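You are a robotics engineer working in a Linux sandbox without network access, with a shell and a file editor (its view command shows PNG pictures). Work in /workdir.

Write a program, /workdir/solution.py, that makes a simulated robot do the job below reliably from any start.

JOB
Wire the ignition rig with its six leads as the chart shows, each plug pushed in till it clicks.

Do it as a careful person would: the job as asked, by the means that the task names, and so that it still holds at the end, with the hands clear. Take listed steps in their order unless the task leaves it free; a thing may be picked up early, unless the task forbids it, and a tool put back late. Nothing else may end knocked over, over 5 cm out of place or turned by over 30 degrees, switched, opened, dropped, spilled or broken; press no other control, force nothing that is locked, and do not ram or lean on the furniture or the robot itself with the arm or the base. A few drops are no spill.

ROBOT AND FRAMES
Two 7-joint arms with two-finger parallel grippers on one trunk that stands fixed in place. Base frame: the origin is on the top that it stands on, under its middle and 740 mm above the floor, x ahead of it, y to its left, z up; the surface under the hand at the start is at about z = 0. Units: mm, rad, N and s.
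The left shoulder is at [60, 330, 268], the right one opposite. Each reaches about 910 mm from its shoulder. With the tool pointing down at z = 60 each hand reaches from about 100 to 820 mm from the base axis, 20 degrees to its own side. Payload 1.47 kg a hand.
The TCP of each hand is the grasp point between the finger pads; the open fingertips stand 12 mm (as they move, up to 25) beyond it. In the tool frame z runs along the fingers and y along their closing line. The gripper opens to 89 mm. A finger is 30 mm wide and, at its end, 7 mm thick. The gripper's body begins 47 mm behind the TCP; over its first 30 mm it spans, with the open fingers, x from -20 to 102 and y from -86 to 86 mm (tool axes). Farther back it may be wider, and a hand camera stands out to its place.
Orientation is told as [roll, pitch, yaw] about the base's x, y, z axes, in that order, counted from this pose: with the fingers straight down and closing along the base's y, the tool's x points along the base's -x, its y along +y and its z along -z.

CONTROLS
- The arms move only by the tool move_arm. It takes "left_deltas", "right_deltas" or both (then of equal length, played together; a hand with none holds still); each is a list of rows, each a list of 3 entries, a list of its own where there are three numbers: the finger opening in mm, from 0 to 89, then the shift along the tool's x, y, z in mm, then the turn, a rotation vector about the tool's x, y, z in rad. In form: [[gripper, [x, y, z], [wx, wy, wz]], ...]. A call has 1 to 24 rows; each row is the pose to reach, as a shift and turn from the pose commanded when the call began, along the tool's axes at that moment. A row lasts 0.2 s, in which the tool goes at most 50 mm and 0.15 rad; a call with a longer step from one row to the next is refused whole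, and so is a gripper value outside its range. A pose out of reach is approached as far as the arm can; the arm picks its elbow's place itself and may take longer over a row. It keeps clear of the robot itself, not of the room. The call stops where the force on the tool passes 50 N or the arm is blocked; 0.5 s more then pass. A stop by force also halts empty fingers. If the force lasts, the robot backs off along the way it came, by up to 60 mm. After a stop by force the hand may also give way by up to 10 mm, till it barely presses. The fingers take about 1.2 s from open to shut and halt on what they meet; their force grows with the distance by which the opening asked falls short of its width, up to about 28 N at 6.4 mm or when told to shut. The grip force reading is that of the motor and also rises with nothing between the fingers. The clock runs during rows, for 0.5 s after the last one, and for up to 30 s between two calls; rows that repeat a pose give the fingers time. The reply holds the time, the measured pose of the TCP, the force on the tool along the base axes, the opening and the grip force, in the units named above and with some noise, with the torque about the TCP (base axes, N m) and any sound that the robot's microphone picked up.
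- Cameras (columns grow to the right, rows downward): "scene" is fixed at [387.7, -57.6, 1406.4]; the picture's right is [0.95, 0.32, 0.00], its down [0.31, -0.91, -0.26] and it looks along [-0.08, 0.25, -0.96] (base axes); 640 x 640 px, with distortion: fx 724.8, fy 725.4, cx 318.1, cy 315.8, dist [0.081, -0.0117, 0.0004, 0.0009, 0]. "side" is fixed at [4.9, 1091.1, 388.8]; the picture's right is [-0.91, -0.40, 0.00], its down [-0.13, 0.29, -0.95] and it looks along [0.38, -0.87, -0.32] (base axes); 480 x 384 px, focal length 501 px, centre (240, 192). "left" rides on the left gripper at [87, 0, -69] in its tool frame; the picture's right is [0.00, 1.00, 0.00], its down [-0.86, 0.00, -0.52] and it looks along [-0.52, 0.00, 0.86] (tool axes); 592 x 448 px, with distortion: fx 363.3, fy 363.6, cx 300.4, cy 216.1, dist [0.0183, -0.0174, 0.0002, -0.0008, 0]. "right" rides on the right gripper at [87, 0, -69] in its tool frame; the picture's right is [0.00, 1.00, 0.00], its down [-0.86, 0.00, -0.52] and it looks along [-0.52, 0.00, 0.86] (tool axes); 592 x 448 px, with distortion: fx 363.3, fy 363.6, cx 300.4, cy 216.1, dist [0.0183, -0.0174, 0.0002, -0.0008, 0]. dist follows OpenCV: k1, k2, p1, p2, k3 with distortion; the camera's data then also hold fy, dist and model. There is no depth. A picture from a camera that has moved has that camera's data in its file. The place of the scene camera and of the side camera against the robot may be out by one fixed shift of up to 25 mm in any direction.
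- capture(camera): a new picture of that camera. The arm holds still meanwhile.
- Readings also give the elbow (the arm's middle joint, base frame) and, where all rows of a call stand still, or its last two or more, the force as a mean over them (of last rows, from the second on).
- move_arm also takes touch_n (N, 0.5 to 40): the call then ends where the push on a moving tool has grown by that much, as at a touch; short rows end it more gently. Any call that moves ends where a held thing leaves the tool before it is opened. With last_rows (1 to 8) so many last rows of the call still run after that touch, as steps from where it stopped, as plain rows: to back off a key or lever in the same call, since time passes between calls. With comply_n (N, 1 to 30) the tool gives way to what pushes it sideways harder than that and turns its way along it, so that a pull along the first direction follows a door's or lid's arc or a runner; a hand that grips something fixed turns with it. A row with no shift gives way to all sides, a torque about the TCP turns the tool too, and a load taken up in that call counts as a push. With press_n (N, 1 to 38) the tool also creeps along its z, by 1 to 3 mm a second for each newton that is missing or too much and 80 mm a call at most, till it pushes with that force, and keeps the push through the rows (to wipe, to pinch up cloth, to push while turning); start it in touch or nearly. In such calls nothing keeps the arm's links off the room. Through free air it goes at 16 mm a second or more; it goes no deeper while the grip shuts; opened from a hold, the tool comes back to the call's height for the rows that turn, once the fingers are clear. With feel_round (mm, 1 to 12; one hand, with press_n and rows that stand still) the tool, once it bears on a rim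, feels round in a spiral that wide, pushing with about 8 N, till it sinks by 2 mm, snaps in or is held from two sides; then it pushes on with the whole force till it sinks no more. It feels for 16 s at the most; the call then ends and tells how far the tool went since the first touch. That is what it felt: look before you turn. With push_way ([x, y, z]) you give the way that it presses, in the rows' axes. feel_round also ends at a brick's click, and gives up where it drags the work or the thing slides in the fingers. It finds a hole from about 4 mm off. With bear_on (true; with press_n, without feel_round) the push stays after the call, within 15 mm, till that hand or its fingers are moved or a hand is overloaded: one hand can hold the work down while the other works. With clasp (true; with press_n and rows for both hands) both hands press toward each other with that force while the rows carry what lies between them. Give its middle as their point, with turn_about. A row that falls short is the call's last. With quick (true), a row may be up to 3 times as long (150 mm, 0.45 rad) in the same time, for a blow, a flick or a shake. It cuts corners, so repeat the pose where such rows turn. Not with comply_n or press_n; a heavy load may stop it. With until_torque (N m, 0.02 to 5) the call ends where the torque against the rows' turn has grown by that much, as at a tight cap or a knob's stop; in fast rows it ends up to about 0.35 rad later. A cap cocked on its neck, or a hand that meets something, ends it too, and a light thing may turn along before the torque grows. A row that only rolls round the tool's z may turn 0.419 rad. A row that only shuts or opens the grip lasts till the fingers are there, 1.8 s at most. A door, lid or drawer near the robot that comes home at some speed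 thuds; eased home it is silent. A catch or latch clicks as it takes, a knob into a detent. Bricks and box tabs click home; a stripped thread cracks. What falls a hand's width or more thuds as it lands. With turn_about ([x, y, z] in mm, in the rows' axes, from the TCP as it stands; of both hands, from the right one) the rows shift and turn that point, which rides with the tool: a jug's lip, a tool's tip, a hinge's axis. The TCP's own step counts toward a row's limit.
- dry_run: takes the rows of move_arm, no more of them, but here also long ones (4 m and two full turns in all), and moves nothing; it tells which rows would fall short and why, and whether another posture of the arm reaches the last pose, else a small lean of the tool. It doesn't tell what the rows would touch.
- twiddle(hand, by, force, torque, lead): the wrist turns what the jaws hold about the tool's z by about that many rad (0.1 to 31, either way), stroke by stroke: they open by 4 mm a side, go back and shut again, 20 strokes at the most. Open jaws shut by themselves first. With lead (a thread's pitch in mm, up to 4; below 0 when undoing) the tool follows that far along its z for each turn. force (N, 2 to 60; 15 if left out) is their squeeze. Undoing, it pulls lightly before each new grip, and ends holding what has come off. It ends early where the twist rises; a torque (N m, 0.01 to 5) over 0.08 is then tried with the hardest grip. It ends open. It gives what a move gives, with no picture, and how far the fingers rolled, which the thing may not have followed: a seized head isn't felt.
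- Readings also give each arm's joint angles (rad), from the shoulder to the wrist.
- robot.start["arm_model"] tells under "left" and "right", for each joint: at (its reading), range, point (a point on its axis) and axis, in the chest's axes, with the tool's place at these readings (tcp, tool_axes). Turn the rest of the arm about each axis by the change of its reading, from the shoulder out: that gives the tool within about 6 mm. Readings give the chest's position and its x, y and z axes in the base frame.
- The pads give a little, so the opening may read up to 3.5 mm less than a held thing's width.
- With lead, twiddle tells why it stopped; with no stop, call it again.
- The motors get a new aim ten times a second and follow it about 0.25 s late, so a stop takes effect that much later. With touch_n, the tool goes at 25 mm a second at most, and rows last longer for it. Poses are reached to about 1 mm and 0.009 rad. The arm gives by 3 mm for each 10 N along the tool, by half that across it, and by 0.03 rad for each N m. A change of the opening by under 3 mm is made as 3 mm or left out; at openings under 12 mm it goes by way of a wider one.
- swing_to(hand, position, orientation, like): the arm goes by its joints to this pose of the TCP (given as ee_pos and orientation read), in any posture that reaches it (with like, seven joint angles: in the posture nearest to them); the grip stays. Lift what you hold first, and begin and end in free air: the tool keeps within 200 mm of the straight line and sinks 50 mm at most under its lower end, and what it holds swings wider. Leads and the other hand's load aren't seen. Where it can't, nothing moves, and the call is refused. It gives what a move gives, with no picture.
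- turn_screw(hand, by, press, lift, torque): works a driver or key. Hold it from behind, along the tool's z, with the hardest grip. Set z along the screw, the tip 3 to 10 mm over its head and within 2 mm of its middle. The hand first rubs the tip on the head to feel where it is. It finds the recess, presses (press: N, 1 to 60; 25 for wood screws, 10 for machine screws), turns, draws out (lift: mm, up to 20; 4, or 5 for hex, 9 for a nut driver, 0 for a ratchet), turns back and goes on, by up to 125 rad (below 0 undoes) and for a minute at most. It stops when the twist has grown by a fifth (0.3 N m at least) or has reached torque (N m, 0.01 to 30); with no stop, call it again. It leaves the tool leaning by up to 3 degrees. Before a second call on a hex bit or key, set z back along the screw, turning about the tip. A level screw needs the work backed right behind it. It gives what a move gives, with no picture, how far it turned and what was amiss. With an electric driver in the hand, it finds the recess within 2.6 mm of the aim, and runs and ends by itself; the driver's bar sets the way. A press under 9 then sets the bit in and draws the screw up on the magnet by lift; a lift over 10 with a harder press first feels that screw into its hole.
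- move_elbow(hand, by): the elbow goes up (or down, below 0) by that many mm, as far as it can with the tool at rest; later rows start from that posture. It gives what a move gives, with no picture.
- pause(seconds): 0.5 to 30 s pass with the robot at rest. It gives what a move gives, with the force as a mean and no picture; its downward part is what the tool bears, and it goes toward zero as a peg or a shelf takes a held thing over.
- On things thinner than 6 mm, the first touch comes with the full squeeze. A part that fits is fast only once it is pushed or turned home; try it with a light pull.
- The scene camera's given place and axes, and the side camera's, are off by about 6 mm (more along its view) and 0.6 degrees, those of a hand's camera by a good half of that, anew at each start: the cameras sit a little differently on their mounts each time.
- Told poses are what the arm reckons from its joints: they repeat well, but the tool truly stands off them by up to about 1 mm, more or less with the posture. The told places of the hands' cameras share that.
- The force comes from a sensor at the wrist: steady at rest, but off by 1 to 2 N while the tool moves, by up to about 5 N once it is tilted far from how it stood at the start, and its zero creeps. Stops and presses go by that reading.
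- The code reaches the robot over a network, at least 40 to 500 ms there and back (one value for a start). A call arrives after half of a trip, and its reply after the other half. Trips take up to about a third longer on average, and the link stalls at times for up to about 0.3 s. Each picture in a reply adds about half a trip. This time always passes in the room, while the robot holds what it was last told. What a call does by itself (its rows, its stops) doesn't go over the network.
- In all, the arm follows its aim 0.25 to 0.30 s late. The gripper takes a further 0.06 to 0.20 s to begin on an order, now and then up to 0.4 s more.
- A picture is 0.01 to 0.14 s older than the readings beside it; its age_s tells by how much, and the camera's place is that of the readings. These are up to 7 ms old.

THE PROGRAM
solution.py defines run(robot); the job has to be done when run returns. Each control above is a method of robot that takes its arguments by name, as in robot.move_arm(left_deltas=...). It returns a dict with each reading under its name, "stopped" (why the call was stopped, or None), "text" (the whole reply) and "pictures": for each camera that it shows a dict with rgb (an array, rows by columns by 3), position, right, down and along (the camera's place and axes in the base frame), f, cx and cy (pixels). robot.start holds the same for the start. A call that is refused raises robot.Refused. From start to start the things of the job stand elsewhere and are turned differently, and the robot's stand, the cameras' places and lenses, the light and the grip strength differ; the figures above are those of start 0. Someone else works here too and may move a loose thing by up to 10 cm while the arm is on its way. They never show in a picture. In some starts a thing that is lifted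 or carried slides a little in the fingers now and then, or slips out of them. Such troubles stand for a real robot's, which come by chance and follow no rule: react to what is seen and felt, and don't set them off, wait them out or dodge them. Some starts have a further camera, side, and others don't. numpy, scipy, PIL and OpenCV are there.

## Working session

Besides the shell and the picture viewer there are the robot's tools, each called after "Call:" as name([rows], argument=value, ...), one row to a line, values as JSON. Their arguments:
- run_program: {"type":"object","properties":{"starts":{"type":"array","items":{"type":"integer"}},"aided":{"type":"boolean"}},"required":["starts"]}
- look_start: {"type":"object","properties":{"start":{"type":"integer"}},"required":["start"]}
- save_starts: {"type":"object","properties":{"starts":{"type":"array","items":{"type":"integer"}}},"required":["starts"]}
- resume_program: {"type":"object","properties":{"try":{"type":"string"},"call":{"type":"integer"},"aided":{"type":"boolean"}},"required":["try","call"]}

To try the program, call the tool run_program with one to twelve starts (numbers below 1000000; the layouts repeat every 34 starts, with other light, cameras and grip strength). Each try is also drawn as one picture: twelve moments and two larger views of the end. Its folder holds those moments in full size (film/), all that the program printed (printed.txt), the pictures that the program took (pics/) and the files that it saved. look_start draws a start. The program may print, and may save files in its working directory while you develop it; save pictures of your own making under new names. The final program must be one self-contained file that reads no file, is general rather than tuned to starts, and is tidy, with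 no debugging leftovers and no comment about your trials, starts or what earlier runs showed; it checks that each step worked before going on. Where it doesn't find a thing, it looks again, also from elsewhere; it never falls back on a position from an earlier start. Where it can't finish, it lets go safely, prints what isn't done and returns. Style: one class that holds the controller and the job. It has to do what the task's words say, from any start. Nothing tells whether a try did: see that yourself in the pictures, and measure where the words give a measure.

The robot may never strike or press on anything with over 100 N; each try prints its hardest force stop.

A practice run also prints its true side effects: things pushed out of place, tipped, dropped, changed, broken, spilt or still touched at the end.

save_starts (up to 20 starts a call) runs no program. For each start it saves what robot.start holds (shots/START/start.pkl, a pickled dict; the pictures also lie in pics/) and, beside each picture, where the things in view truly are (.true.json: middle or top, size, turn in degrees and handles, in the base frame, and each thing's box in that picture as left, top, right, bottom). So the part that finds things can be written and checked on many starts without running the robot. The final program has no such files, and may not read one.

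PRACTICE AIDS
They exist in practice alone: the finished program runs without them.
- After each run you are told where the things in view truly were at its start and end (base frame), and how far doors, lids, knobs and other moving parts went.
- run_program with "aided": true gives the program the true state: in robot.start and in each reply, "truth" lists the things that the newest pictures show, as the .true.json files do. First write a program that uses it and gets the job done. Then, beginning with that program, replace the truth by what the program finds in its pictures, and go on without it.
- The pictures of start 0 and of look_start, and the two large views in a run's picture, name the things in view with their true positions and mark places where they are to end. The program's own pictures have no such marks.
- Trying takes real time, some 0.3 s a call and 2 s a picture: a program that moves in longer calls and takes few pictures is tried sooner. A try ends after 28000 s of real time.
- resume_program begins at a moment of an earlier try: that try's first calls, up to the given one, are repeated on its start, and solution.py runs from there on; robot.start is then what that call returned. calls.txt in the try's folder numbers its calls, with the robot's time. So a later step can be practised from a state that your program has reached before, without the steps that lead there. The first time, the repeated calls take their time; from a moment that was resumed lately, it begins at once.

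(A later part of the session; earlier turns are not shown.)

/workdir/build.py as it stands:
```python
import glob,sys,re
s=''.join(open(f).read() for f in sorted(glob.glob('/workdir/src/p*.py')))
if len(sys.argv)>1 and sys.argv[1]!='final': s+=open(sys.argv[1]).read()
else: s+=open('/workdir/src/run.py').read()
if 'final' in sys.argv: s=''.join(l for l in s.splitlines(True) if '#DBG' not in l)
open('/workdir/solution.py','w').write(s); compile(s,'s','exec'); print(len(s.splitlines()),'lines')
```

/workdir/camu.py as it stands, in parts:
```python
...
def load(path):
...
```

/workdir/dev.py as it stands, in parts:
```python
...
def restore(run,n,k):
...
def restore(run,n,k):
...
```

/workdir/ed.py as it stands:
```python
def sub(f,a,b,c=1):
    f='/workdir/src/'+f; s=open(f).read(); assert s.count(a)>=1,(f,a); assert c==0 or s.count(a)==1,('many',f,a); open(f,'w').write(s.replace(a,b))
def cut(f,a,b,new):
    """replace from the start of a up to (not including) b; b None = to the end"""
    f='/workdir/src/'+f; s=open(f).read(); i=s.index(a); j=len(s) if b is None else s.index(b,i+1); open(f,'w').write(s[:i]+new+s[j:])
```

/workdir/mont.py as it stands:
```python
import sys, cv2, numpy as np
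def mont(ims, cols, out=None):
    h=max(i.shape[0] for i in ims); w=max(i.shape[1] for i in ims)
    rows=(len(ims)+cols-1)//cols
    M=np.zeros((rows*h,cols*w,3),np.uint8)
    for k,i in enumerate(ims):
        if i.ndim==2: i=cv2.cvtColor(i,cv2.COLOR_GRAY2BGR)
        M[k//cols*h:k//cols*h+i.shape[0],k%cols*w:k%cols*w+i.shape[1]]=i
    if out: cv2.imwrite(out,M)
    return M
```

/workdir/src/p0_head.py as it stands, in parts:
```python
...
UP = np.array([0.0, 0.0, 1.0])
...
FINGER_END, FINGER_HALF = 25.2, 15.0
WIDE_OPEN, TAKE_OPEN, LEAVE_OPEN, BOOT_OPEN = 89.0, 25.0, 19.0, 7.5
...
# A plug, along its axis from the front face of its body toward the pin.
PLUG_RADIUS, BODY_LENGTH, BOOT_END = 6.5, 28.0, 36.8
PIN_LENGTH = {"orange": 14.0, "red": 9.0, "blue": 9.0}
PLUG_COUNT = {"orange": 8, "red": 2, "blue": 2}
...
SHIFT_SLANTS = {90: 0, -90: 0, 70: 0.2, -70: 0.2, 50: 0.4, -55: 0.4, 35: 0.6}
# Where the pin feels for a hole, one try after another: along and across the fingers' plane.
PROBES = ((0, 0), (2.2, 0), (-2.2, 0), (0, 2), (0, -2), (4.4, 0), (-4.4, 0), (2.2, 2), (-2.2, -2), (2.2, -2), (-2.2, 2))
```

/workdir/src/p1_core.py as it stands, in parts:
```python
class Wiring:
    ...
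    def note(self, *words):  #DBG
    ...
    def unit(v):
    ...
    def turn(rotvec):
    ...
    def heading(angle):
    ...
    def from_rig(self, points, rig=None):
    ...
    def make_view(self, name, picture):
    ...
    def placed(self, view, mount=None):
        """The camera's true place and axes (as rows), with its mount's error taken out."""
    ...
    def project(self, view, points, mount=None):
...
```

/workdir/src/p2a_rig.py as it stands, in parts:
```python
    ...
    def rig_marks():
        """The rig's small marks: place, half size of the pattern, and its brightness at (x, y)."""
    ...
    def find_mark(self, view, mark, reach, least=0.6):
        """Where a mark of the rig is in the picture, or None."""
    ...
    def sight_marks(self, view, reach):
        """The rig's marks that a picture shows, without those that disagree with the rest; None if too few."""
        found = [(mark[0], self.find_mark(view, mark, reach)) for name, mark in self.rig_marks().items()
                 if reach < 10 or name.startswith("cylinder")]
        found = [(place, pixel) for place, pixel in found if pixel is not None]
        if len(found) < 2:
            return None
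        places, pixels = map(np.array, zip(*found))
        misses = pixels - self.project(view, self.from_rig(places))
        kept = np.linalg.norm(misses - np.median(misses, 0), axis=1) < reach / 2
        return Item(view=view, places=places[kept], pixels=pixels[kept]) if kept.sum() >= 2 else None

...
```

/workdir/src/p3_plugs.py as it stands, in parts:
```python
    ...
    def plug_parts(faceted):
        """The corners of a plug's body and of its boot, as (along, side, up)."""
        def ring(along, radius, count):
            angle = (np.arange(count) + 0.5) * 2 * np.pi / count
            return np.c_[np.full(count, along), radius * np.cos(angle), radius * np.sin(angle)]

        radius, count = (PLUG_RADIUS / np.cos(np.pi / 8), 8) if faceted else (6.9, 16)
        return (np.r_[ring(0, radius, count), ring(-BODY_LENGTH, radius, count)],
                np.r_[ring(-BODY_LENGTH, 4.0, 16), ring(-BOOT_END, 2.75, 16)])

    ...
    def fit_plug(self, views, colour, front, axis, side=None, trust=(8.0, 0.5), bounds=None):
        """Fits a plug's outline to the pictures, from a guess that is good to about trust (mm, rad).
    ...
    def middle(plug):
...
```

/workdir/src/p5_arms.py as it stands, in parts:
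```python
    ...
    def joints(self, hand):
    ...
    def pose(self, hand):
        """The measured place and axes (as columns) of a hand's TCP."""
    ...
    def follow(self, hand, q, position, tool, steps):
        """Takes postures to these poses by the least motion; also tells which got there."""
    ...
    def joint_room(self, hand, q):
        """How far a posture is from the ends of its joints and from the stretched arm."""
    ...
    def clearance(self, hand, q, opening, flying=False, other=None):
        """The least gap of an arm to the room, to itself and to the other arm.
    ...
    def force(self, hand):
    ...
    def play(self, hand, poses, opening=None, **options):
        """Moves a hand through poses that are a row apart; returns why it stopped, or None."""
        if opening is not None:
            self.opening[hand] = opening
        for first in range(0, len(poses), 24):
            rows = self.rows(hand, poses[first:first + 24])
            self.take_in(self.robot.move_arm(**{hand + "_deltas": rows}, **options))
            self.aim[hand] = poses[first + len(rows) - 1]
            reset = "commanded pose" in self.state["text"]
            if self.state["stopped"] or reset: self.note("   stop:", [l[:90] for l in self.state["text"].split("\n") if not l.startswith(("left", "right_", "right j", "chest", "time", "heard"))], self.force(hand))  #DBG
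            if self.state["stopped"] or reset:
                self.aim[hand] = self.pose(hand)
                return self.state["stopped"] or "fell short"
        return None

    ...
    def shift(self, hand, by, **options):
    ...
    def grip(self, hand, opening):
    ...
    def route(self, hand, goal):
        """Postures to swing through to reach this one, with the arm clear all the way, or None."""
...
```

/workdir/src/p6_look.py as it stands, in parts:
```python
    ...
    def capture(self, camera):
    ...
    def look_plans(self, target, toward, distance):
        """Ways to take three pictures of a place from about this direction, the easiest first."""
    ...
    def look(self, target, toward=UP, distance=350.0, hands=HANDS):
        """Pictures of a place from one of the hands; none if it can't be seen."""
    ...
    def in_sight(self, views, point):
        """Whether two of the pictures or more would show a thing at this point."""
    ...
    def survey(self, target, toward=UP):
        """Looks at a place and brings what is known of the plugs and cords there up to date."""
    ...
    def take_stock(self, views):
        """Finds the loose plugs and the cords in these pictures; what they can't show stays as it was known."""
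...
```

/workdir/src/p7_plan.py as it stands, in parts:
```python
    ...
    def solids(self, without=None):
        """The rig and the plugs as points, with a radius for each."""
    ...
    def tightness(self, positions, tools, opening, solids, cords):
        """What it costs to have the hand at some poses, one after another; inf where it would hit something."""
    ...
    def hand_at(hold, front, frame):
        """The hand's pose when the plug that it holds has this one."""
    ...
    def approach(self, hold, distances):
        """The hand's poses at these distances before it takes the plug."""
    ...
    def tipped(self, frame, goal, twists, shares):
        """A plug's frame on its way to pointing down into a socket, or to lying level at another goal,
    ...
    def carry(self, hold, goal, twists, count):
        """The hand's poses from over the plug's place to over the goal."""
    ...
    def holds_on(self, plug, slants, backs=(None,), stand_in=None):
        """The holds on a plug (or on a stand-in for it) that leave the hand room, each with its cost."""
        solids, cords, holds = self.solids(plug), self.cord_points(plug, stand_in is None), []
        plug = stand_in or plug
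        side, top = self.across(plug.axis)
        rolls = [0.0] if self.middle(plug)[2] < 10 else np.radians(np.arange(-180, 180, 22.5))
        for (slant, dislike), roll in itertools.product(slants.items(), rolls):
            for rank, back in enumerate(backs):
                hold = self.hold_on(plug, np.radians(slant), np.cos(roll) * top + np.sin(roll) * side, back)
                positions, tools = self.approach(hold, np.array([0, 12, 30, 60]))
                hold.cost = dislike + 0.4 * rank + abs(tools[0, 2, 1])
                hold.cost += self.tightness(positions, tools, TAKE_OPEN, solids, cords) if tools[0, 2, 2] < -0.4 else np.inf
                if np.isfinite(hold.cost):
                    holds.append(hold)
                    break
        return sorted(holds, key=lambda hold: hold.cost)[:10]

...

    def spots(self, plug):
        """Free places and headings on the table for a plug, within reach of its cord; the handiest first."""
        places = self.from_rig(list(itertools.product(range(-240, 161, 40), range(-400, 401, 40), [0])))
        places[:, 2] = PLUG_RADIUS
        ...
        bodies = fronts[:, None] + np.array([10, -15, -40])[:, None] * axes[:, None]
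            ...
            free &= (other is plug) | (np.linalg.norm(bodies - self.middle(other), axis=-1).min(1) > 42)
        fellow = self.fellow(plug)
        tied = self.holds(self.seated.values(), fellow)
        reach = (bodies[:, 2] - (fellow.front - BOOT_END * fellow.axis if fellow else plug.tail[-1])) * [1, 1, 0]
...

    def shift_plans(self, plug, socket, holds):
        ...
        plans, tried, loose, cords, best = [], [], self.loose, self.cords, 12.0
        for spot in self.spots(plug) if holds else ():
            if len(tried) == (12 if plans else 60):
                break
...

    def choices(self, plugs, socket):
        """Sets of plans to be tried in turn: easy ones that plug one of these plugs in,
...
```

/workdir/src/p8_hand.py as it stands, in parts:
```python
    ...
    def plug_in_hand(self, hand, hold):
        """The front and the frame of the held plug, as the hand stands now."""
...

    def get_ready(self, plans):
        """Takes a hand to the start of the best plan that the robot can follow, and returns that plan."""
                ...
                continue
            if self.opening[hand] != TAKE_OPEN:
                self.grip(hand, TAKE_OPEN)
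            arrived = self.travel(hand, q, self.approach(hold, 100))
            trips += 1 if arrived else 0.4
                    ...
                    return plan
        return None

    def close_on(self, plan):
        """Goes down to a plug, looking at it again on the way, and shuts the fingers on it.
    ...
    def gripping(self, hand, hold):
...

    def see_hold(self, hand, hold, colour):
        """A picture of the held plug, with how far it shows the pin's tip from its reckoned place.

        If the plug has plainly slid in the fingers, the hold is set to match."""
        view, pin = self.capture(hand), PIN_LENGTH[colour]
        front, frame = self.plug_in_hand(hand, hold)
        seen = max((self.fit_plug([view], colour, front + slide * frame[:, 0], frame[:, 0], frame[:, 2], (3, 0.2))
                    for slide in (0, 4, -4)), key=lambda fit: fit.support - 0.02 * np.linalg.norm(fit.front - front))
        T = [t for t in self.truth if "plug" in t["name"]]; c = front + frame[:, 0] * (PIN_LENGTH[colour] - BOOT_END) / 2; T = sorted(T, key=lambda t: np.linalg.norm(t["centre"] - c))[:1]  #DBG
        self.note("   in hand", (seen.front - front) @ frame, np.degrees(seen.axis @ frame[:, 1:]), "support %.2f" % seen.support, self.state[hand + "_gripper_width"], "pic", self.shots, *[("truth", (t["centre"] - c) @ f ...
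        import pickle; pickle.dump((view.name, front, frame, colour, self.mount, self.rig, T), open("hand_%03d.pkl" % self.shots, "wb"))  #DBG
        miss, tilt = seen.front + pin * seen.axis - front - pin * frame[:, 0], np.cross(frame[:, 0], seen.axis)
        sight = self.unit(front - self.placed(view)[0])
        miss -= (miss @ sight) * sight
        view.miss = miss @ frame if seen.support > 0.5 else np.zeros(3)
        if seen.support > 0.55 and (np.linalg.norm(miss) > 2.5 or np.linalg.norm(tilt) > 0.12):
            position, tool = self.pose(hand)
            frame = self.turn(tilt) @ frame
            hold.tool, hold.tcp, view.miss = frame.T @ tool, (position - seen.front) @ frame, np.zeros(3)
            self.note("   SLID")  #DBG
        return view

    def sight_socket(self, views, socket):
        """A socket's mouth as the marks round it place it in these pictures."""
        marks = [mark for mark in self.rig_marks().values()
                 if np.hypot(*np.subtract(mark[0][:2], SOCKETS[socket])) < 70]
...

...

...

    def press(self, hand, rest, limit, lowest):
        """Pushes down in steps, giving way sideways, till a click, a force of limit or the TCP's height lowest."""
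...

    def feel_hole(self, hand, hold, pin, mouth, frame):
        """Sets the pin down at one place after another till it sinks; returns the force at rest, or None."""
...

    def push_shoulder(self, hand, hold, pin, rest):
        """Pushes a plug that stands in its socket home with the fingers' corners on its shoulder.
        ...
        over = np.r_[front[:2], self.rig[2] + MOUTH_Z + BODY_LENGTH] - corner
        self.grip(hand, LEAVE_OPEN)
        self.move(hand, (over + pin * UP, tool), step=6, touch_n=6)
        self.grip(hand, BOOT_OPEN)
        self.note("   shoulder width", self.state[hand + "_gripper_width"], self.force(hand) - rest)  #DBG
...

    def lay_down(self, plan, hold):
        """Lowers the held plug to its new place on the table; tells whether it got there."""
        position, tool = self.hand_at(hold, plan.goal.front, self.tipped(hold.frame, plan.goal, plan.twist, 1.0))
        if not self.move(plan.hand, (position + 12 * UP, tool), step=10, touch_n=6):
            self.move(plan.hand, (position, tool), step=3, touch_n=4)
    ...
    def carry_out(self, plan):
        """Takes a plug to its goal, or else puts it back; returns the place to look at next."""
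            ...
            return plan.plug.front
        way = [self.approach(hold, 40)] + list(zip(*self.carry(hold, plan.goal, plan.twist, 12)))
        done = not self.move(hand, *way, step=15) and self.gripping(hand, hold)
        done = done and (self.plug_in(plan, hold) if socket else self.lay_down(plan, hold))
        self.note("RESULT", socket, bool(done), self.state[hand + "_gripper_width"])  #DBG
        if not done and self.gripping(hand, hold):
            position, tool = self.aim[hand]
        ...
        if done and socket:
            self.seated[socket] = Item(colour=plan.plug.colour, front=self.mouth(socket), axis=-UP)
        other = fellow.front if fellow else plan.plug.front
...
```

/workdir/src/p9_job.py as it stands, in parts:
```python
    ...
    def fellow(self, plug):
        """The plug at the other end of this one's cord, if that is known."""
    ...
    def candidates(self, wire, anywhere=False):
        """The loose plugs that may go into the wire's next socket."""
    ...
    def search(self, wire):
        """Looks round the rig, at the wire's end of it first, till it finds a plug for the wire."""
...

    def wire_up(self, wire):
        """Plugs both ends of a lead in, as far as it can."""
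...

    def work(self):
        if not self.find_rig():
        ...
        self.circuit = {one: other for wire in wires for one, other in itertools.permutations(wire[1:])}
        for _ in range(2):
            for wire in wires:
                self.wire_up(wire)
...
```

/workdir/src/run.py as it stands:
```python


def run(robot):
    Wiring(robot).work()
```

```bash
cd /workdir; cp -r src src_009; python - <<'EOF'
from ed import *
# light views
sub('p2a_rig.py','''        return Item(view=view, places=places[kept], pixels=pixels[kept]) if kept.sum() >= 2 else None''',
'''        camera = Item(**{**vars(view), "rgb": None, "maps": None})
        return Item(view=camera, places=places[kept], pixels=pixels[kept]) if kept.sum() >= 2 else None''')
# moves that end short
cut('p5_arms.py','''            reset = "commanded pose"''','''        return None

    def move''','''            (position, tool), (wanted, axes) = self.pose(hand), self.aim[hand]
            short = ("commanded pose" in self.state["text"] or (tool * axes).sum() < 2.99
                     or np.linalg.norm(position - wanted) > 4 + 0.4 * np.linalg.norm(self.force(hand)))
            if self.state["stopped"] or short: self.note("   stop:" if "as was asked" in self.state["text"] else "   ODD STOP", [l[:40 if "as was asked" in l else 400] for l in self.state["text"].split("\\n") if not l.startswith(("left_", "left j", "right_", "right j", "chest", "time", "heard"))], self.force(hand), position - wanted, self.joints(hand))  #DBG
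            if self.state["stopped"] or short:
                self.aim[hand] = position, tool
                return self.state["stopped"] or "fell short"
''')
# narrower opening
sub('p7_plan.py','''            for rank, back in enumerate(backs):
''','''            for rank, (back, opening) in enumerate(itertools.product(backs, (TAKE_OPEN, LEAVE_OPEN))):
''')
sub('p7_plan.py','''                hold.cost = dislike + 0.4 * rank + abs(tools[0, 2, 1])
                hold.cost += self.tightness(positions, tools, TAKE_OPEN, solids, cords) if tools[0, 2, 2] < -0.4 else np.inf
''','''                if tools[0, 2, 2] > -0.4:
                    break
                hold.opening, hold.cost = opening, dislike + 0.3 * rank + abs(tools[0, 2, 1])
                hold.cost += self.tightness(positions, tools, opening, solids, cords)
''')
sub('p7_plan.py','''    def spots(self, plug):
        """Free places and headings on the table for a plug, within reach of its cord; the handiest first."""''',
'''    def spots(self, plug, socket):
        """Free places and headings on the table for a socket's plug, within its cord's reach; the handiest first."""''')
sub('p7_plan.py','''        fellow = self.fellow(plug)
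        tied''','''        fellow = self.seated.get(self.circuit[socket]) or self.fellow(plug)
        tied''')
sub('p7_plan.py','self.spots(plug) if holds','self.spots(plug, socket) if holds')
sub('p8_hand.py','''            if self.opening[hand] != TAKE_OPEN:
                self.grip(hand, TAKE_OPEN)
''','''            if self.opening[hand] != hold.opening:
                self.grip(hand, hold.opening)
''')
cut('p8_hand.py','    def see_hold','    def sight_socket','''    def see_hold(self, hand, hold, colour):
        """A picture of the held plug, with how far it shows the pin's tip from its reckoned place.

        If the plug has plainly slid in the fingers, the hold is set to match."""
        view, pin = self.capture(hand), PIN_LENGTH[colour]
        front, frame = self.plug_in_hand(hand, hold)
        # The width between the fingers tells whether they lie on flats or on corners of the plug.
        roll = np.pi / 8 - np.arccos(np.clip(self.state[hand + "_gripper_width"] / (2 * CORNER_RADIUS), 0.93, 1))
        axis, flat = frame[:, 0], self.turn(roll * frame[:, 0]) @ frame[:, 2]
        still = self.fit_plug([view], colour, front, axis, flat, (0.5, 0.02))
        slid = max((self.fit_plug([view], colour, front + slide * axis, axis, flat, (3, 0.2)) for slide in (0, 4, -4)),
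                   key=lambda fit: fit.support - 0.02 * np.linalg.norm(fit.front - front))
        miss, slide = (fit.front - front + pin * (fit.axis - axis) for fit in (still, slid))
        T = [t for t in self.truth if "plug" in t["name"]]; c = front + frame[:, 0] * (PIN_LENGTH[colour] - BOOT_END) / 2; T = [t for t in T if np.linalg.norm(t["centre"] - c) < 15]  #DBG
        self.note("   in hand", miss @ frame, "%.2f" % still.support, slide @ frame, np.degrees(slid.axis @ frame[:, 1:]).round(), "%.2f" % slid.support, self.state[hand + "_gripper_width"], "pic", self.shots, *[("truth", (t["centre"] - c) @ frame, t.get("tilt")) for t in T])  #DBG
        import pickle; pickle.dump((view.name, front, frame, colour, self.mount, self.rig, T), open("hand_%03d.pkl" % self.shots, "wb"))  #DBG
        view.miss = miss * (still.support > 0.5)
        if slid.support > max(0.6, still.support + 0.03) and np.linalg.norm(slide) > 3.5:
            position, tool = self.pose(hand)
            frame = self.turn(np.cross(axis, slid.axis)) @ frame
            hold.tool, hold.tcp, view.miss = frame.T @ tool, (position - slid.front) @ frame, np.zeros(3)
            self.note("   SLID")  #DBG
        return view

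''')
sub('p8_hand.py','''    def press(self''','''    def rise(self, views, mouth, colour):
        """How high over a socket's mouth these pictures show a plug's body; nan if they can't tell."""
        views = [view for view in views if self.unit(self.placed(view)[0] - mouth)[2] < 0.85]
        if not views:
            return np.nan
        fits = [self.fit_plug(views, colour, mouth + height * UP, -UP, trust=(4, 0.02),
                              bounds=lambda front, axis: 3 * (front - mouth)[:2]) for height in (0, 3, 7, 12)]
        fit = max(fits, key=lambda fit: fit.support - 0.01 * abs(fit.front - mouth)[2])
        self.note("   rise", fit.front - mouth, "%.2f" % fit.support, fit.views, "pic", getattr(self, "shots", 0), [(t["centre"] - mouth).round(1) for t in getattr(self, "truth", []) if "plug" in t["name"] and np.linalg.norm((t["centre"] - mouth)[:2]) < 8])  #DBG
        return fit.front[2] - mouth[2] if fit.support > 0.55 else np.nan

    def circling(self, plan, hold, mouth, radius, heights):
        """The hand's poses that take the pin's tip round a socket's axis at these heights over its mouth,
        eight to a turn, and as far out as there is room."""
        hand, pin, frame = plan.hand, PIN_LENGTH[plan.plug.colour], self.upright(plan, hold)
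        rings = np.linspace(0, radius, 8)[:, None, None] * self.heading(np.arange(len(heights)) * np.pi / 4)
        tips = mouth + rings + np.outer(heights, UP)
        positions, tool = self.hand_at(hold, tips + pin * UP, frame)
        tools = np.broadcast_to(tool, tips.shape + (3,))
        points, radii = solids = self.solids(plan.plug)
        free = np.isfinite(self.tightness(positions[:, :, None], tools[:, :, None], 2 * CORNER_RADIUS + 3, solids, ()))
        beside = np.linalg.norm(points[:, :2] - tips[:, :, None, :2], axis=-1) - radii
        free &= ((beside > CORNER_RADIUS + 2) | (points[:, 2] + radii < tips[:, :, None, 2] - 0.2)).all(-1)
        q, reached = self.follow(hand, np.tile(self.joints(hand), free.shape + (1,)), positions, tools, 4)
        free &= reached & (self.joint_room(hand, q) > 0.03) & (self.clearance(hand, q, LEAVE_OPEN) > 5)
        widest = np.logical_and.accumulate(free[1:]).sum(0)
        self.note("   circling", widest)  #DBG
        return [(position, tool) for position in positions[widest, np.arange(len(heights))]]

    def come_down(self, plan, hold, radius):
        """Brings the pin down to just over its socket; returns the mouth as seen and the pin's error, or None.

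        It circles on the way, so that cords slip off the plug's face, and at last sweeps low cords aside:
        a cord between the plug and its socket would keep it from going home."""
        hand, colour, socket = plan.hand, plan.plug.colour, plan.goal.socket

        def over(mouth, height):
            return self.hand_at(hold, mouth + (PIN_LENGTH[colour] + height) * UP, self.upright(plan, hold))

        views = [self.see_hold(hand, hold, colour)]
        for height in (45, 8):
            if height < 45:
                self.play(hand, self.circling(plan, hold, self.mouth(socket), radius, np.linspace(45, 8, 24)), touch_n=6)
            self.move(hand, over(self.mouth(socket), height), step=10, touch_n=6)
            if np.linalg.norm(self.pose(hand)[0] - over(self.mouth(socket), height)[0]) > 6:
                return None
            if not self.gripping(hand, hold):
                return None
            views.append(self.see_hold(hand, hold, colour))
        mouth, miss = self.sight_socket(views, socket), views[-1].miss
        self.play(hand, [over(mouth - miss, 2)] + self.circling(plan, hold, mouth - miss, radius, np.full(9, 2.0)),
                  touch_n=5)
        return mouth, miss

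    def press(self''')
cut('p8_hand.py','    def push_shoulder','    def lay_down','''    def push_shoulder(self, hand, hold, front, pin, rest):
        """Pushes a plug that stands in its socket till its front is at this place, with the fingers' corners
        on its shoulder. That takes more force than the grip on its sides can give."""
        tool = self.aim[hand][1]
        over = front + BODY_LENGTH * UP - tool @ [np.sign(hold.slant) * FINGER_HALF, 0, FINGER_END]
        self.grip(hand, LEAVE_OPEN)
        self.move(hand, (over + pin * UP, tool), step=6, touch_n=6)
        self.grip(hand, BOOT_OPEN)
        self.note("   shoulder width", self.state[hand + "_gripper_width"], self.force(hand) - rest)  #DBG
        self.move(hand, (over, tool), step=1, touch_n=10)
        self.note("   shoulder at %.1f" % (self.pose(hand)[0] - over)[2], self.state[hand + "_gripper_width"], self.force(hand) - rest)  #DBG
        self.press(hand, rest, 36, over[2] - 3)
        self.note("   shoulder end %.1f" % (self.pose(hand)[0] - over)[2], self.state[hand + "_gripper_width"], self.force(hand) - rest)  #DBG
        self.move(hand, self.pose(hand))

    def plug_in(self, plan, hold):
        """Takes the held plug down into its socket; tells whether it clicked home.

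        One that won't go home is drawn out again and comes down once more, in wider circles."""
        hand, colour, pin = plan.hand, plan.plug.colour, PIN_LENGTH[plan.plug.colour]
        for radius in CIRCLES:
            sighted = self.come_down(plan, hold, radius)
            if sighted is None:
                break
            (mouth, miss), frame = sighted, self.upright(plan, hold)
            self.heard = self.heard.replace("snap", "")
            rest = self.feel_hole(hand, hold, pin, mouth - miss, frame)
            if rest is None:
                break
            self.press(hand, rest, 20, self.hand_at(hold, mouth - miss + UP, frame)[0][2])
            self.move(hand, self.pose(hand))
            seat = mouth - miss + frame[:, 2] * ((self.plug_in_hand(hand, hold)[0] - mouth + miss) @ frame[:, 2])
            if "snap" not in self.heard:
                if self.rise([self.capture(hand)], mouth, colour) > pin - 2:
                    break
                self.push_shoulder(hand, hold, seat, pin, rest)
            self.grip(hand, LEAVE_OPEN)
            rise = np.nan_to_num(self.rise([self.capture(hand)], mouth, colour))
            if "snap" in self.heard and (rise < HOME_WITHIN or radius == CIRCLES[-1]):
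                return True
            self.note("   AGAIN", "snap" in self.heard, "%.1f" % rise)  #DBG
            self.move(hand, self.hand_at(hold, seat + max(rise, 1) * UP, frame), step=4, touch_n=5)
            self.grip(hand, 0.0)
            if not self.gripping(hand, hold):
                break
            self.shift(hand, (pin + 45) * UP, step=5)
            self.heard = self.heard.replace("pop", "")
        return False

''')
sub('p8_hand.py','''        position, tool = self.hand_at(hold, plan.goal.front, self.tipped(hold.frame, plan.goal, plan.twist, 1.0))
''','''        position, tool = self.hand_at(hold, plan.goal.front, self.upright(plan, hold))
''')
sub('p8_hand.py','''    def get_ready''','''    def upright(self, plan, hold):
        """The held plug's frame at the plan's goal."""
        return self.tipped(hold.frame, plan.goal, plan.twist, 1.0)

    def get_ready''')
s=open('src/p8_hand.py').read().replace('upright(','goal_frame('); open('src/p8_hand.py','w').write(s)
sub('p8_hand.py','''        self.grip(hand, LEAVE_OPEN)
        position, tool = self.aim[hand]
        back''','''        if self.opening[hand] != LEAVE_OPEN:
            self.grip(hand, LEAVE_OPEN)
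        position, tool = self.aim[hand]
        back''')
sub('p8_hand.py','''            self.grip(hand, TAKE_OPEN)
            self.move(hand, self.approach(plan.hold, 100))''','''            self.grip(hand, plan.hold.opening)
            self.move(hand, self.approach(plan.hold, 100))''')
sub('p8_hand.py','''        way = [self.approach(hold, 40)] + list(zip(*self.carry(hold, plan.goal, plan.twist, 12)))
        done = not self.move(hand, *way, step=15) and self.gripping(hand, hold)
''','''        position, tool = self.approach(hold, 0)
        way = [(position + 15 * UP, tool), self.approach(hold, 40), *zip(*self.carry(hold, plan.goal, plan.twist, 12))]
        heard, done = self.heard, not self.move(hand, *way, step=15) and self.gripping(hand, hold)
''')
sub('p8_hand.py','''heard, done = self.heard, not''','''done = not''')
sub('p8_hand.py','''        if not done and self.gripping(hand, hold):''','''        if not done and self.gripping(hand, hold) and not self.opening[hand]:''')
sub('p0_head.py','''PLUG_RADIUS, BODY_LENGTH, BOOT_END = 6.5, 28.0, 36.8
''','''PLUG_RADIUS, CORNER_RADIUS, BODY_LENGTH, BOOT_END = 6.5, 7.03, 28.0, 36.8
''')
sub('p0_head.py','''# Where the pin feels''','''# The radius of the plug's circles over its socket, one try after another, and how near its seat it has to end.
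CIRCLES, HOME_WITHIN = (14, 16, 24, 32), 1.8
# Where the pin feels''')
sub('p3_plugs.py','(PLUG_RADIUS / np.cos(np.pi / 8), 8)','(CORNER_RADIUS, 8)')
cut('p9_job.py','    def wire_up','    def work','''    def standing(self, socket):
        """The plugs that stand in a socket without being home."""
        return [plug for plug in self.loose
                if np.linalg.norm(plug.front - self.mouth(socket)) < 15 and plug.axis[2] < -0.9]

    def wire_up(self, wire):
        """Plugs both ends of a lead in, as far as it can."""
        for _ in range(10):
            empty = [socket for socket in wire[1:] if socket not in self.seated]
            if not empty:
                break
            socket = max(empty, key=lambda socket: len(self.standing(socket)))
            plugs = self.standing(socket) or self.search(wire)
            plan = next(filter(None, map(self.get_ready, self.choices(plugs, socket))), None)
            if plan is None:
                self.note("NO PLAN", wire, len(plugs))  #DBG
                break
            place = self.carry_out(plan)
            if "pop" in self.heard:
                self.inspect()
            self.survey(place * [1, 1, 0.5])

    def inspect(self):
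        """Looks at the seated plugs from the side, and strikes off those that aren't home any more."""
        popped, self.heard = "pop" in self.heard, ""
        rises, empty = {socket: [] for socket in self.seated}, set()
        for y in (100, -100):
            views = self.look(self.from_rig([-25, y, 55]), self.from_rig([-1, 0, 0.9]) - self.rig[:3], 270)
            for socket, plug in self.seated.items():
                if self.in_sight(views, self.middle(plug)):
                    self.note("   inspect", socket)  #DBG
                    rises[socket].append(self.rise(views, self.sight_socket(views, socket), plug.colour))
                    if sum(self.find_mark(view, self.rig_marks()[socket], 2, 0.7) is not None for view in views) > 1:
                        empty.add(socket)
        for socket, seen in rises.items():
            rise = min((rise for rise in seen if not np.isnan(rise)), default=np.nan)
            self.note("   INSPECTED", socket, np.round(seen, 1), socket in empty)  #DBG
            if rise > HOME_WITHIN + 0.4:
                self.loose.append(self.seated.pop(socket))
                self.loose[-1].front = self.mouth(socket) + rise * UP
            elif popped and np.isnan(rise) and socket in empty:
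                del self.seated[socket]

''')
sub('p9_job.py','for _ in range(2):\n            for wire','for _ in range(3):\n            for wire')
sub('p8_hand.py','''self.seated[socket] = Item(colour=plan.plug.colour, front=self.mouth(socket), axis=-UP)''','''self.seated[socket] = Item(colour=plan.plug.colour, front=self.mouth(socket), axis=-UP, tail=plan.plug.tail)''')
EOF
python build.py; python lint.py | tail -30; grep -n "tail" src/*.py | cut -c1-170
```

```text
1792 lines
unknown attrs []
unused methods [] unused attrs set()
unused globals []
undefined x top
undefined s top
undefined y top
undefined z top
undefined r top
long lines [187, 582, 772, 790, 908, 1006, 1297, 1535, 1659]
src/p4_cords.py:33:        The plug keeps the first stretch of its cord as its tail."""
src/p4_cords.py:55:                plug.tail = paths[0]
src/p7_plan.py:146:            point, behind = plug.tail[index], BOOT_END + index * CORD_STEP
src/p7_plan.py:147:            axis = self.unit((plug.tail[index - 2] - plug.tail[index + 2]) * [1, 1, 0])
src/p7_plan.py:220:        reach = (bodies[:, 2] - (fellow.front - BOOT_END * fellow.axis if fellow else plug.tail[-1])) * [1, 1, 0]
src/p8_hand.py:280:            self.seated[socket] = Item(colour=plan.plug.colour, front=self.mouth(socket), axis=-UP, tail=plan.plug.tail)
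```

```bash
cd /workdir; python - <<'EOF'
from ed import *
sub('p8_hand.py','''            if "snap" not in self.heard:
                if self.rise([self.capture(hand)], mouth, colour) > pin - 2:
                    break
                self.push_shoulder(hand, hold, seat, pin, rest)
            self.grip(hand, LEAVE_OPEN)
            rise = np.nan_to_num(self.rise([self.capture(hand)], mouth, colour))
            if "snap" in self.heard and (rise < HOME_WITHIN or radius == CIRCLES[-1]):
                return True
            self.note("   AGAIN", "snap" in self.heard, "%.1f" % rise)  #DBG
            self.move(hand, self.hand_at(hold, seat + max(rise, 1) * UP, frame), step=4, touch_n=5)
            self.grip(hand, 0.0)
            if not self.gripping(hand, hold):
                break
''','''            if "snap" in self.heard or not self.rise([self.capture(hand)], mouth, colour) > pin - 2:
                if "snap" not in self.heard:
                    self.push_shoulder(hand, hold, seat, pin, rest)
                self.grip(hand, LEAVE_OPEN)
                rise = np.nan_to_num(self.rise([self.capture(hand)], mouth, colour))
                if "snap" in self.heard and (rise < HOME_WITHIN or radius == CIRCLES[-1]):
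                    return True
                self.move(hand, self.hand_at(hold, seat + max(rise, 1) * UP, frame), step=4, touch_n=5)
                self.grip(hand, 0.0)
            self.note("   AGAIN", "snap" in self.heard)  #DBG
            if not self.gripping(hand, hold):
                break
''')
EOF
cat > t_rise.py <<'EOF'
from dev import *
for run,n in (('009',16),('009',31)):
    D=f'/workdir/runs/{run}_start{n}'
    fs=sorted(f for f in glob.glob(D+'/pics/*.png') if not f.split('/')[-1].startswith('000'))
    stocks=[int(f[-7:-4]) for f in sorted(glob.glob(D+'/stock_*.pkl'))]
    for k in [int(f[-7:-4]) for f in sorted(glob.glob(D+'/hand_*.pkl'))][2::3]:
        w=restore(run,n,max(s for s in stocks if s<k)); w.note=lambda *a:None
        name,front,frame,colour,w.mount,w.rig,T=pickle.load(open(D+f'/hand_{k:03d}.pkl','rb'))
        views=[w.make_view(name,load(fs[j-1][:-4])) for j in (k-2,k-1,k)]
        out=[]
        for s,p in w.seated.items():
            c=w.project(views[2],w.mouth(s)+np.outer([0,37],UP)); d=np.linalg.norm(w.placed(views[2])[0]-w.mouth(s))
            if (c>20).all() and (c<[570,430]).all() and d<200 and (w.mouth(s)-w.placed(views[2])[0])@w.placed(views[2])[1][2]>50:
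                out.append('%s d%.0f %.1f'%(s,d,w.rise(views[2:],w.sight_socket(views,s),p.colour)))
        if (n,k) in ((16,36),(31,33)):
            s='1' if n==16 else 'A'; out.append('TRAPPED %.1f'%w.rise([w.make_view(name,load(fs[k][:-4]))],w.sight_socket(views,s),'orange'))
        print(n,k,out)
    w=restore(run,n,stocks[-1]); w.note=lambda *a:None
EOF
python t_rise.py
```

```text
16 15 []
16 36 ['B d142 -0.1', 'TRAPPED 1.4']
16 46 ['B d159 -0.2']
16 55 []
16 70 ['1 d164 -0.2']
16 85 ['A d88 nan']
16 100 ['B d171 -0.1', '1 d166 nan', '2 d194 nan', 'battery d59 nan']
16 112 []
16 121 ['2 d176 nan', 'C d188 -0.2']
16 130 []
16 139 ['1 d152 -0.3', '2 d142 -0.1', '3V d167 1.0', 'C d71 -0.2', '4 d138 0.4']
16 173 ['D d130 0.5']
16 182 ['2 d194 nan', 'C d198 nan', '4 d168 nan']
31 15 []
31 24 ['B d134 nan']
31 33 ['TRAPPED 2.0']
31 43 ['B d149 0.7', '1 d159 -0.6']
31 52 ['A d141 3.1']
31 67 ['B d83 1.3', '1 d145 -0.4', '2 d155 nan']
31 79 []
31 103 ['2 d190 nan', 'C d190 2.9']
31 112 []
31 127 ['1 d156 -0.6', '2 d149 0.6', '3V d168 0.9', 'C d93 3.3', '4 d149 -0.4']
31 136 ['D d115 nan']
31 146 ['D d71 -0.1']
31 155 ['D d72 -0.3']
31 165 ['D d127 -0.2']
31 174 ['2 d188 0.8', '4 d145 -0.3', '3 d166 nan']
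```

```bash
cd /workdir; cat > t_mem.py <<'EOF'
from dev import *
import resource
w=restore('009',31,84); w.note=lambda *a:None
def mem(): return resource.getrusage(resource.RUSAGE_SELF).ru_maxrss//1024
print(mem())
D='/workdir/runs/009_start31'
fs=sorted(f for f in glob.glob(D+'/pics/*.png') if not f.split('/')[-1].startswith('000'))
import cProfile,pstats,os
os.chdir('/tmp')
views=[w.make_view(f[:-4].split('_')[-1],load(f[:-4])) for f in fs[81:84]]
w.shots=0
t=time.process_time(); pr=cProfile.Profile(); pr.enable(); w.take_stock(views); pr.disable(); print('stock',time.process_time()-t,mem())
pstats.Stats(pr).sort_stats('cumtime').print_stats(14)
t=time.process_time(); w.look_plans(w.mouth('C'),UP,350); print('look',time.process_time()-t,mem())
plugs=w.candidates(('orange','C','4'))
for plans in w.choices(plugs,'4'):
    print(len(plans),time.process_time()-t,mem()); t=time.process_time()
w.route('left',w.parked['left']); print(time.process_time()-t,mem())
EOF
ls runs/009_start31/stock_08*; sed -i "s/31,84/31,82/; s/81:84/79:82/" t_mem.py; python t_mem.py 2>&1 | cut -c1-150
```

```text
runs/009_start31/stock_082.pkl
95
stock 6.620403662 174
         2570179 function calls (2568653 primitive calls) in 6.621 seconds

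   Ordered by: cumulative time
   List reduced from 223 to 14 due to restriction <14>

   ncalls  tottime  percall  cumtime  percall filename:lineno(function)
        1    0.001    0.001    6.621    6.621 src_all:1089(take_stock)
        9    0.148    0.016    3.806    0.423 src_all:665(trace_cord)
        3    0.002    0.001    2.685    0.895 src_all:589(find_plugs)
       84    0.040    0.000    2.533    0.030 src_all:483(fit_plug)
      540    0.239    0.000    2.432    0.005 src_all:650(cord_evidence)
    27486    1.090    0.000    1.658    0.000 src_all:143(project)
      756    0.420    0.001    1.323    0.002 src_all:446(outline_edges)
    10677    1.209    0.000    1.255    0.000 src_all:159(sample)
     7140    0.116    0.000    1.103    0.000 src_all:497(misses)
     1120    0.874    0.001    0.874    0.001 {method 'argsort' of 'numpy.ndarray' objects}
    86063    0.523    0.000    0.523    0.000 {method 'reduce' of 'numpy.ufunc' objects}


look 0.15232646699999997 177
0 0.16790136899999997 177
13 2.8294412859999998 223
20 2.7222992050000006 223
0.00155696099999858 223
```

```bash
cd /workdir; python build.py
```

```text
1791 lines
```

Call:
run_program(starts=[0,1,2,3,4,5,7,6,11,15], aided=true)

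```text
start 0: the program ran to its end; ended at 1405 s after 790 calls; force stops 1, the hardest at 54 N; side effects: none; picture: runs/010_start0/film.png
truly, at the start (base frame, mm): spark lead middle [307.0, 634.0, 3.0]; orange plug middle [310.0, 516.0, 7.0], turned -62.0 degrees; orange plug middle [347.0, 545.0, 7.0], turned -13.0 degrees; spark lead middle [452.0, 676.0, 2.0]; orange plug middle [405.0, 577.0, 7.0], turned -126.0 degrees; orange plug middle [446.0, 567.0, 7.0], turned -105.0 degrees; spark lead middle [351.0, -170.0, 2.0]; orange plug middle [313.0, -68.0, 7.0], turned -106.0 degrees; orange plug middle [355.0, -61.0, 7.0], turned -78.0 degrees; spark lead middle [499.0, -118.0, 2.0]; orange plug middle [524.0, -11.0, 7.0], turned -139.0 degrees; orange plug middle [562.0, -29.0, 7.0], turned -112.0 degrees; red lead middle [270.0, 638.0, 4.0]; red plug middle [198.0, 575.0, 7.0], turned -34.0 degrees; red plug middle [238.0, 522.0, 7.0], turned -16.0 degrees; blue lead middle [209.0, -119.0, 2.0]
truly, at the end (base frame, mm): spark lead middle [391.0, 371.0, 56.0]; orange plug middle [349.0, 400.0, 52.0], turned 17.0 degrees; orange plug middle [350.0, 260.0, 19.0], turned -32.0 degrees; spark lead middle [330.0, 334.0, 62.0]; orange plug middle [273.0, 292.0, 53.0], turned 25.0 degrees; orange plug middle [349.0, 300.0, 53.0], turned -103.0 degrees; spark lead middle [281.0, 148.0, 67.0]; orange plug middle [273.0, 236.0, 52.0], turned -140.0 degrees; orange plug middle [349.0, 100.0, 52.0], turned -82.0 degrees; spark lead middle [271.0, 214.0, 63.0]; orange plug middle [349.0, 200.0, 52.0], turned -115.0 degrees; orange plug middle [273.0, 208.0, 52.0], turned 3.0 degrees; red lead middle [271.0, 336.0, 72.0]; red plug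 middle [282.0, 408.0, 55.0], turned 13.0 degrees; red plug middle [273.0, 321.0, 55.0], turned 45.0 degrees; blue lead middle [276.0, 182.0, 80.0]
4.8    socket [ 0.   -0.09  0.07] 2 marks, off [0.1 0.1]
1394.8    rise [ 0.12 -0.   -0.07] 0.94 3 pic 198 [array([-0.3, -0.1, 11.4])]
1394.8    inspect 3
1394.8    socket [-0.01 -0.13 -0.21] 12 marks, off [0.5 0.3 0.6 0.2 0.2 0.1 0.4 0.1 0.2 0.1 0.1 0.4]
1394.8    rise [ 0.03  0.02 -0.21] 0.67 1 pic 198 [array([-0.2, -0. , 11.7])]
1394.8    inspect switch
1394.8    socket [ 0.23  0.14 -0.2 ] 2 marks, off [0.3 0.1]
1394.8    rise [ 0.02  0.   -0.1 ] 0.87 3 pic 198 []
1394.8    inspect SW
1394.8    socket [-0.06 -0.07 -0.03] 4 marks, off [0.6 0.3 0.1 0.4]
1394.8    rise [ 0.25  0.04 -0.62] 0.65 3 pic 198 []
1394.8    inspect battery
1394.8    socket [ 0.1  -0.1  -0.16] 3 marks, off [0.3 0.2 0.1]
1394.8    inspect A
1394.8    socket [ 0.16 -0.03 -0.01] 3 marks, off [0.2 0.1 0.1]
1394.8    rise [-0.05  0.13  0.02] 0.97 1 pic 198 [array([-0.3, -0.1, 11.5])]
1394.8 look left [ -25. -100.   55.] cost 2.2
1401.6    inspect B
1401.6    socket [0.06 0.24 0.07] 3 marks, off [0.1 0.2 0. ]
1401.6    rise [0.   0.06 1.74] 0.88 1 pic 201 [array([-0.3, -0.4, 12.4])]
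1401.6    inspect 1
1401.6    socket [-0.03  0.23  0.06] 6 marks, off [0.1 0.1 0.1 0.2 0.2 0.2]
1401.6    inspect 2
1401.6    socket [-0.03  0.23  0.06] 6 marks, off [0.1 0.1 0.1 0.2 0.2 0.2]
1401.6    inspect C
1401.6    socket [ 0.03  0.25 -0.  ] 3 marks, off [0.1 0.1 0.1]
1401.6    inspect 4
1401.6    socket [-0.03  0.23  0.06] 7 marks, off [0.1 0.1 0.  0.1 0.2 0.2 0.2]
1401.6    inspect D
1401.6    socket [ 0.07  0.23 -0.04] 3 marks, off [0.1 0.1 0.2]
1401.6    rise [0.03 0.08 0.01] 0.90 2 pic 201 [array([-0.4, -0.4, 11.5])]
1401.6    inspect 3
1401.6    socket [-0.03  0.23  0.06] 7 marks, off [0.1 0.1 0.  0.1 0.2 0.2 0.2]
1401.6    inspect switch
1401.6    socket [-0.02  0.28 -0.09] 3 marks, off [0.2 0.1 0.3]
1401.6    rise [ 0.1   0.07 -0.02] 0.84 1 pic 201 []
1401.6    inspect SW
1401.6    socket [-0.02  0.26 -0.07] 2 marks, off [0.  0.2]
1401.6    INSPECTED B [1.  1.7] False
1401.6    INSPECTED 1 [nan nan] False
1401.6    INSPECTED 2 [nan nan] True
1401.6    INSPECTED 3V [-0.1] False
1401.6    INSPECTED C [nan] False
1401.6    INSPECTED 4 [nan nan] False
1401.6    INSPECTED D [-0.1  0. ] False
1401.6    INSPECTED 3 [-0.2  nan] False
1401.6    INSPECTED switch [-0.1 -0. ] False
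1401.6    INSPECTED SW [-0.6  nan] False
1401.6    INSPECTED battery [nan] False
1401.6    INSPECTED A [0.] False
1405.1    swing left [ 1.9  -0.95  0.    2.15  0.    1.95  1.5 ] off [-0.1  -0.01  0.04  0.    0.03  0.   -0.07]

start 1: the program ran to its end; ended at 1476 s after 884 calls; force stops 0; side effects: none; picture: runs/010_start1/film.png
truly, at the start (base frame, mm): spark lead middle [321.0, 653.0, 2.0]; orange plug middle [322.0, 544.0, 7.0], turned -100.0 degrees; orange plug middle [363.0, 552.0, 7.0], turned -79.0 degrees; spark lead middle [449.0, 629.0, 2.0]; orange plug middle [415.0, 525.0, 7.0], turned -119.0 degrees; orange plug middle [457.0, 520.0, 7.0], turned -98.0 degrees; spark lead middle [336.0, -137.0, 2.0]; orange plug middle [327.0, -28.0, 7.0], turned -121.0 degrees; orange plug middle [369.0, -33.0, 7.0], turned -94.0 degrees; spark lead middle [512.0, -126.0, 2.0]; orange plug middle [513.0, -17.0, 7.0], turned -127.0 degrees; orange plug middle [555.0, -25.0, 7.0], turned -100.0 degrees; red lead middle [132.0, 612.0, 2.0]; red plug middle [156.0, 508.0, 7.0], turned -111.0 degrees; red plug middle [194.0, 525.0, 7.0], turned -69.0 degrees; blue lead middle [189.0, -91.0, 2.0]
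truly, at the end (base frame, mm): spark lead middle [282.0, 355.0, 78.0]; orange plug middle [349.0, 400.0, 52.0], turned -46.0 degrees; orange plug middle [273.0, 264.0, 52.0], turned -24.0 degrees; spark lead middle [286.0, 340.0, 76.0]; orange plug middle [273.0, 292.0, 52.0], turned -135.0 degrees; orange plug middle [349.0, 300.0, 52.0], turned -96.0 degrees; spark lead middle [298.0, 185.0, 154.0]; orange plug middle [273.0, 208.0, 52.0], turned -177.0 degrees; orange plug middle [349.0, 200.0, 53.0], turned -107.0 degrees; spark lead middle [268.0, 145.0, 64.0]; orange plug middle [349.0, 100.0, 52.0], turned -147.0 degrees; orange plug middle [273.0, 236.0, 52.0], turned 138.0 degrees; red lead middle [233.0, 370.0, 66.0]; red plug middle [272.0, 320.0, 54.0], turned -148.0 degrees; red plug middle [282.0, 408.0, 54.0], turned 14.0 degrees; blue lead middle [244.0, 114.0, 58.0]
0.45 -0.17] 2 marks, off [0.2 0.6]
1473.7    rise [-0.02  0.04  0.53] 0.74 2 pic 240 [array([-1. , -0.2, 11.2])]
1473.7    inspect 2
1473.7    socket [ 0.36 -0.7  -1.17] 15 marks, off [0.3 0.1 0.  0.1 0.8 0.7 0.6 0.2 0.2 0.4 0.3 0.3 0.3 0.4 0.5]
1473.7    rise [ 0.09  0.18 -0.47] 0.72 2 pic 240 [array([-0.7,  0. , 12.2])]
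1473.7    inspect battery
1473.7    socket [ 0.37 -0.66 -1.08] 2 marks, off [0.1 0.6]
1473.7    rise [ 0.14 -0.05  0.83] 0.78 2 pic 240 [array([-0.8,  0.5, 14.1])]
1473.7    inspect 3V
1473.7    socket [ 0.36 -0.46 -1.29] 9 marks, off [0.2 0.  0.1 0.5 0.3 0.2 0.4 0.4 0.5]
1473.7    rise [-0.21  0.21 -0.11] 0.75 3 pic 240 [array([-1.8, -0.2, 14.3])]
1473.7    inspect C
1473.7    socket [ 0.72 -1.1   0.03] 3 marks, off [0.3 0.1 0.7]
1473.7    rise [ 0.16 -0.01  0.59] 0.87 2 pic 240 [array([-1.1,  0.5, 12. ])]
1473.7    inspect 4
1473.7    socket [ 0.35 -0.87 -1.14] 12 marks, off [0.2 0.2 0.7 0.2 0.4 0.2 0.2 0.4 0.2 0.3 0.4 0.2]
1473.7    rise [ 0.17 -0.18  0.89] 0.72 1 pic 240 [array([-0.7,  0.2, 12.2])]
1473.7    inspect D
1473.7    socket [ 0.32 -1.4   0.45] 4 marks, off [5.2 0.6 0.2 0.9]
1473.7    rise [ 0.16 -0.23 -0.29] 0.69 2 pic 240 [array([-0.6,  0.8, 10.6])]
1473.7    inspect 3
1473.7    socket [ 0.33 -0.83 -1.13] 15 marks, off [0.2 0.2 0.2 0.7 0.3 0.7 0.3 0.1 0.2 0.4 0.2 0.3 0.4 0.4 0.3]
1473.7    rise [ 0.05 -0.02  0.01] 0.61 2 pic 240 [array([-0.7,  0.2, 12.2])]
1473.7    inspect switch
1473.7    socket [ 0.07 -1.48 -0.31] 4 marks, off [5.1 0.9 0.2 0.5]
1473.7    rise [ 0.18 -0.07 -0.2 ] 0.68 2 pic 240 []
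1473.7    inspect SW
1473.7    socket [ 0.34 -0.93 -1.11] 9 marks, off [0.3 0.7 0.2 0.2 0.2 0.3 0.3 0.3 0.2]
1473.7    rise [ 0.12 -0.17  0.18] 0.91 1 pic 240 []
1473.7    inspect 1
1473.7    socket [ 0.34 -0.59 -1.2 ] 12 marks, off [0.2 0.  0.1 0.1 0.6 0.4 0.1 0.3 0.4 0.4 0.4 0.5]
1473.7    rise [0.18 0.01 0.29] 0.75 3 pic 240 [array([-0.7, -0.1, 12.3])]
1473.7    INSPECTED B [ nan -0.4] False
1473.7    INSPECTED A [0.2 0.5] False
1473.7    INSPECTED 2 [ nan -0.5] False
1473.7    INSPECTED battery [nan 0.8] False
1473.7    INSPECTED 3V [ nan -0.1] False
1473.7    INSPECTED C [nan 0.6] False
1473.7    INSPECTED 4 [nan 0.9] False
1473.7    INSPECTED D [-0.3] False
1473.7    INSPECTED 3 [nan  0.] False
1473.7    INSPECTED switch [-0.2] False
1473.7    INSPECTED SW [nan 0.2] False
1473.7    INSPECTED 1 [nan 0.3] False
1476.3    swing left [ 1.9  -0.95  0.    2.15  0.    1.95 -1.5 ] off [-0.03 -0.01  0.01  0.    0.01 -0.   -0.02]

start 2: the program ran to its end; ended at 1351 s after 675 calls; force stops 0; side effects: none; picture: runs/010_start2/film.png
truly, at the start (base frame, mm): spark lead middle [351.0, 637.0, 2.0]; orange plug middle [331.0, 529.0, 7.0], turned -111.0 degrees; orange plug middle [373.0, 530.0, 7.0], turned -90.0 degrees; spark lead middle [426.0, 683.0, 2.0]; orange plug middle [414.0, 574.0, 7.0], turned -107.0 degrees; orange plug middle [456.0, 578.0, 7.0], turned -86.0 degrees; spark lead middle [286.0, -166.0, 2.0]; orange plug middle [322.0, -63.0, 7.0], turned -145.0 degrees; orange plug middle [359.0, -85.0, 7.0], turned -118.0 degrees; spark lead middle [517.0, -157.0, 2.0]; orange plug middle [465.0, -61.0, 7.0], turned -98.0 degrees; orange plug middle [505.0, -49.0, 7.0], turned -70.0 degrees; red lead middle [149.0, 596.0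, 2.0]; red plug middle [177.0, 493.0, 7.0], turned -109.0 degrees; red plug middle [215.0, 512.0, 7.0], turned -67.0 degrees; blue lead middle [209.0, -147.0, 2.0]
truly, at the end (base frame, mm): spark lead middle [331.0, 350.0, 80.0]; orange plug middle [273.0, 292.0, 53.0], turned 78.0 degrees; orange plug middle [349.0, 300.0, 52.0], turned -89.0 degrees; spark lead middle [278.0, 351.0, 84.0]; orange plug middle [273.0, 264.0, 52.0], turned -146.0 degrees; orange plug middle [349.0, 400.0, 52.0], turned -75.0 degrees; spark lead middle [332.0, 195.0, 85.0]; orange plug middle [273.0, 236.0, 53.0], turned 141.0 degrees; orange plug middle [349.0, 100.0, 52.0], turned -91.0 degrees; spark lead middle [445.0, 172.0, 44.0]; orange plug middle [349.0, 200.0, 52.0], turned 27.0 degrees; orange plug middle [485.0, 32.0, 7.0], turned 16.0 degrees; red lead middle [238.0, 349.0, 54.0]; red plug middle [187.0, 447.0, 7.0], turned 31.0 degrees; red plug middle [282.0, 407.0, 55.0], turned -13.0 degrees; blue lead middle [251.0, 152.0, 52.0]
0.16] 3 marks, off [0.3 1.  0.4]
1340.4    inspect 3
1340.4    socket [-0.05  0.39 -0.01] 15 marks, off [0.5 0.5 0.5 0.2 0.4 0.1 0.1 0.  0.4 0.8 0.2 0.2 0.1 0.4 0.4]
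1340.4 look left [ -25. -100.   55.] cost 1.3
1342.8    swing left [ 1.36 -0.46 -0.53  2.24 -0.15  1.5  -2.06] off [-0.04  0.01  0.03  0.    0.01 -0.   -0.01] 
1347.3    inspect B
1347.3    socket [-0.12  0.03 -0.  ] 3 marks, off [0.2 0.  0.1]
1347.3    rise [-0.23 -0.01  0.77] 0.89 3 pic 178 [array([ 0.5, -0.1, 11.8])]
1347.3    inspect 1
1347.3    socket [-0.21  0.08  0.26] 15 marks, off [0.4 0.2 0.2 0.2 0.2 0.1 0.2 0.3 0.1 0.1 0.1 1.5 0.2 0.2 0.4]
1347.3    rise [-0.05  0.08  1.1 ] 0.80 3 pic 178 [array([ 0.6, -0.1, 12.5])]
1347.3    inspect A
1347.3    socket [-0.25  0.13  0.03] 2 marks, off [0.3 0.1]
1347.3    rise [-0.07  0.   -0.03] 0.77 2 pic 178 [array([ 0.6, -0.2, 11.8])]
1347.3    inspect 2
1347.3    socket [-0.18  0.04  0.33] 18 marks, off [0.4 0.2 0.3 0.2 0.2 0.1 0.2 0.2 0.2 0.2 0.2 0.3 0.1 1.5 0.1 0.1 0.3 0.7]
1347.3    rise [-0.19  0.16 -0.24] 0.70 2 pic 178 [array([ 0.6, -0.1, 11.5])]
1347.3    inspect battery
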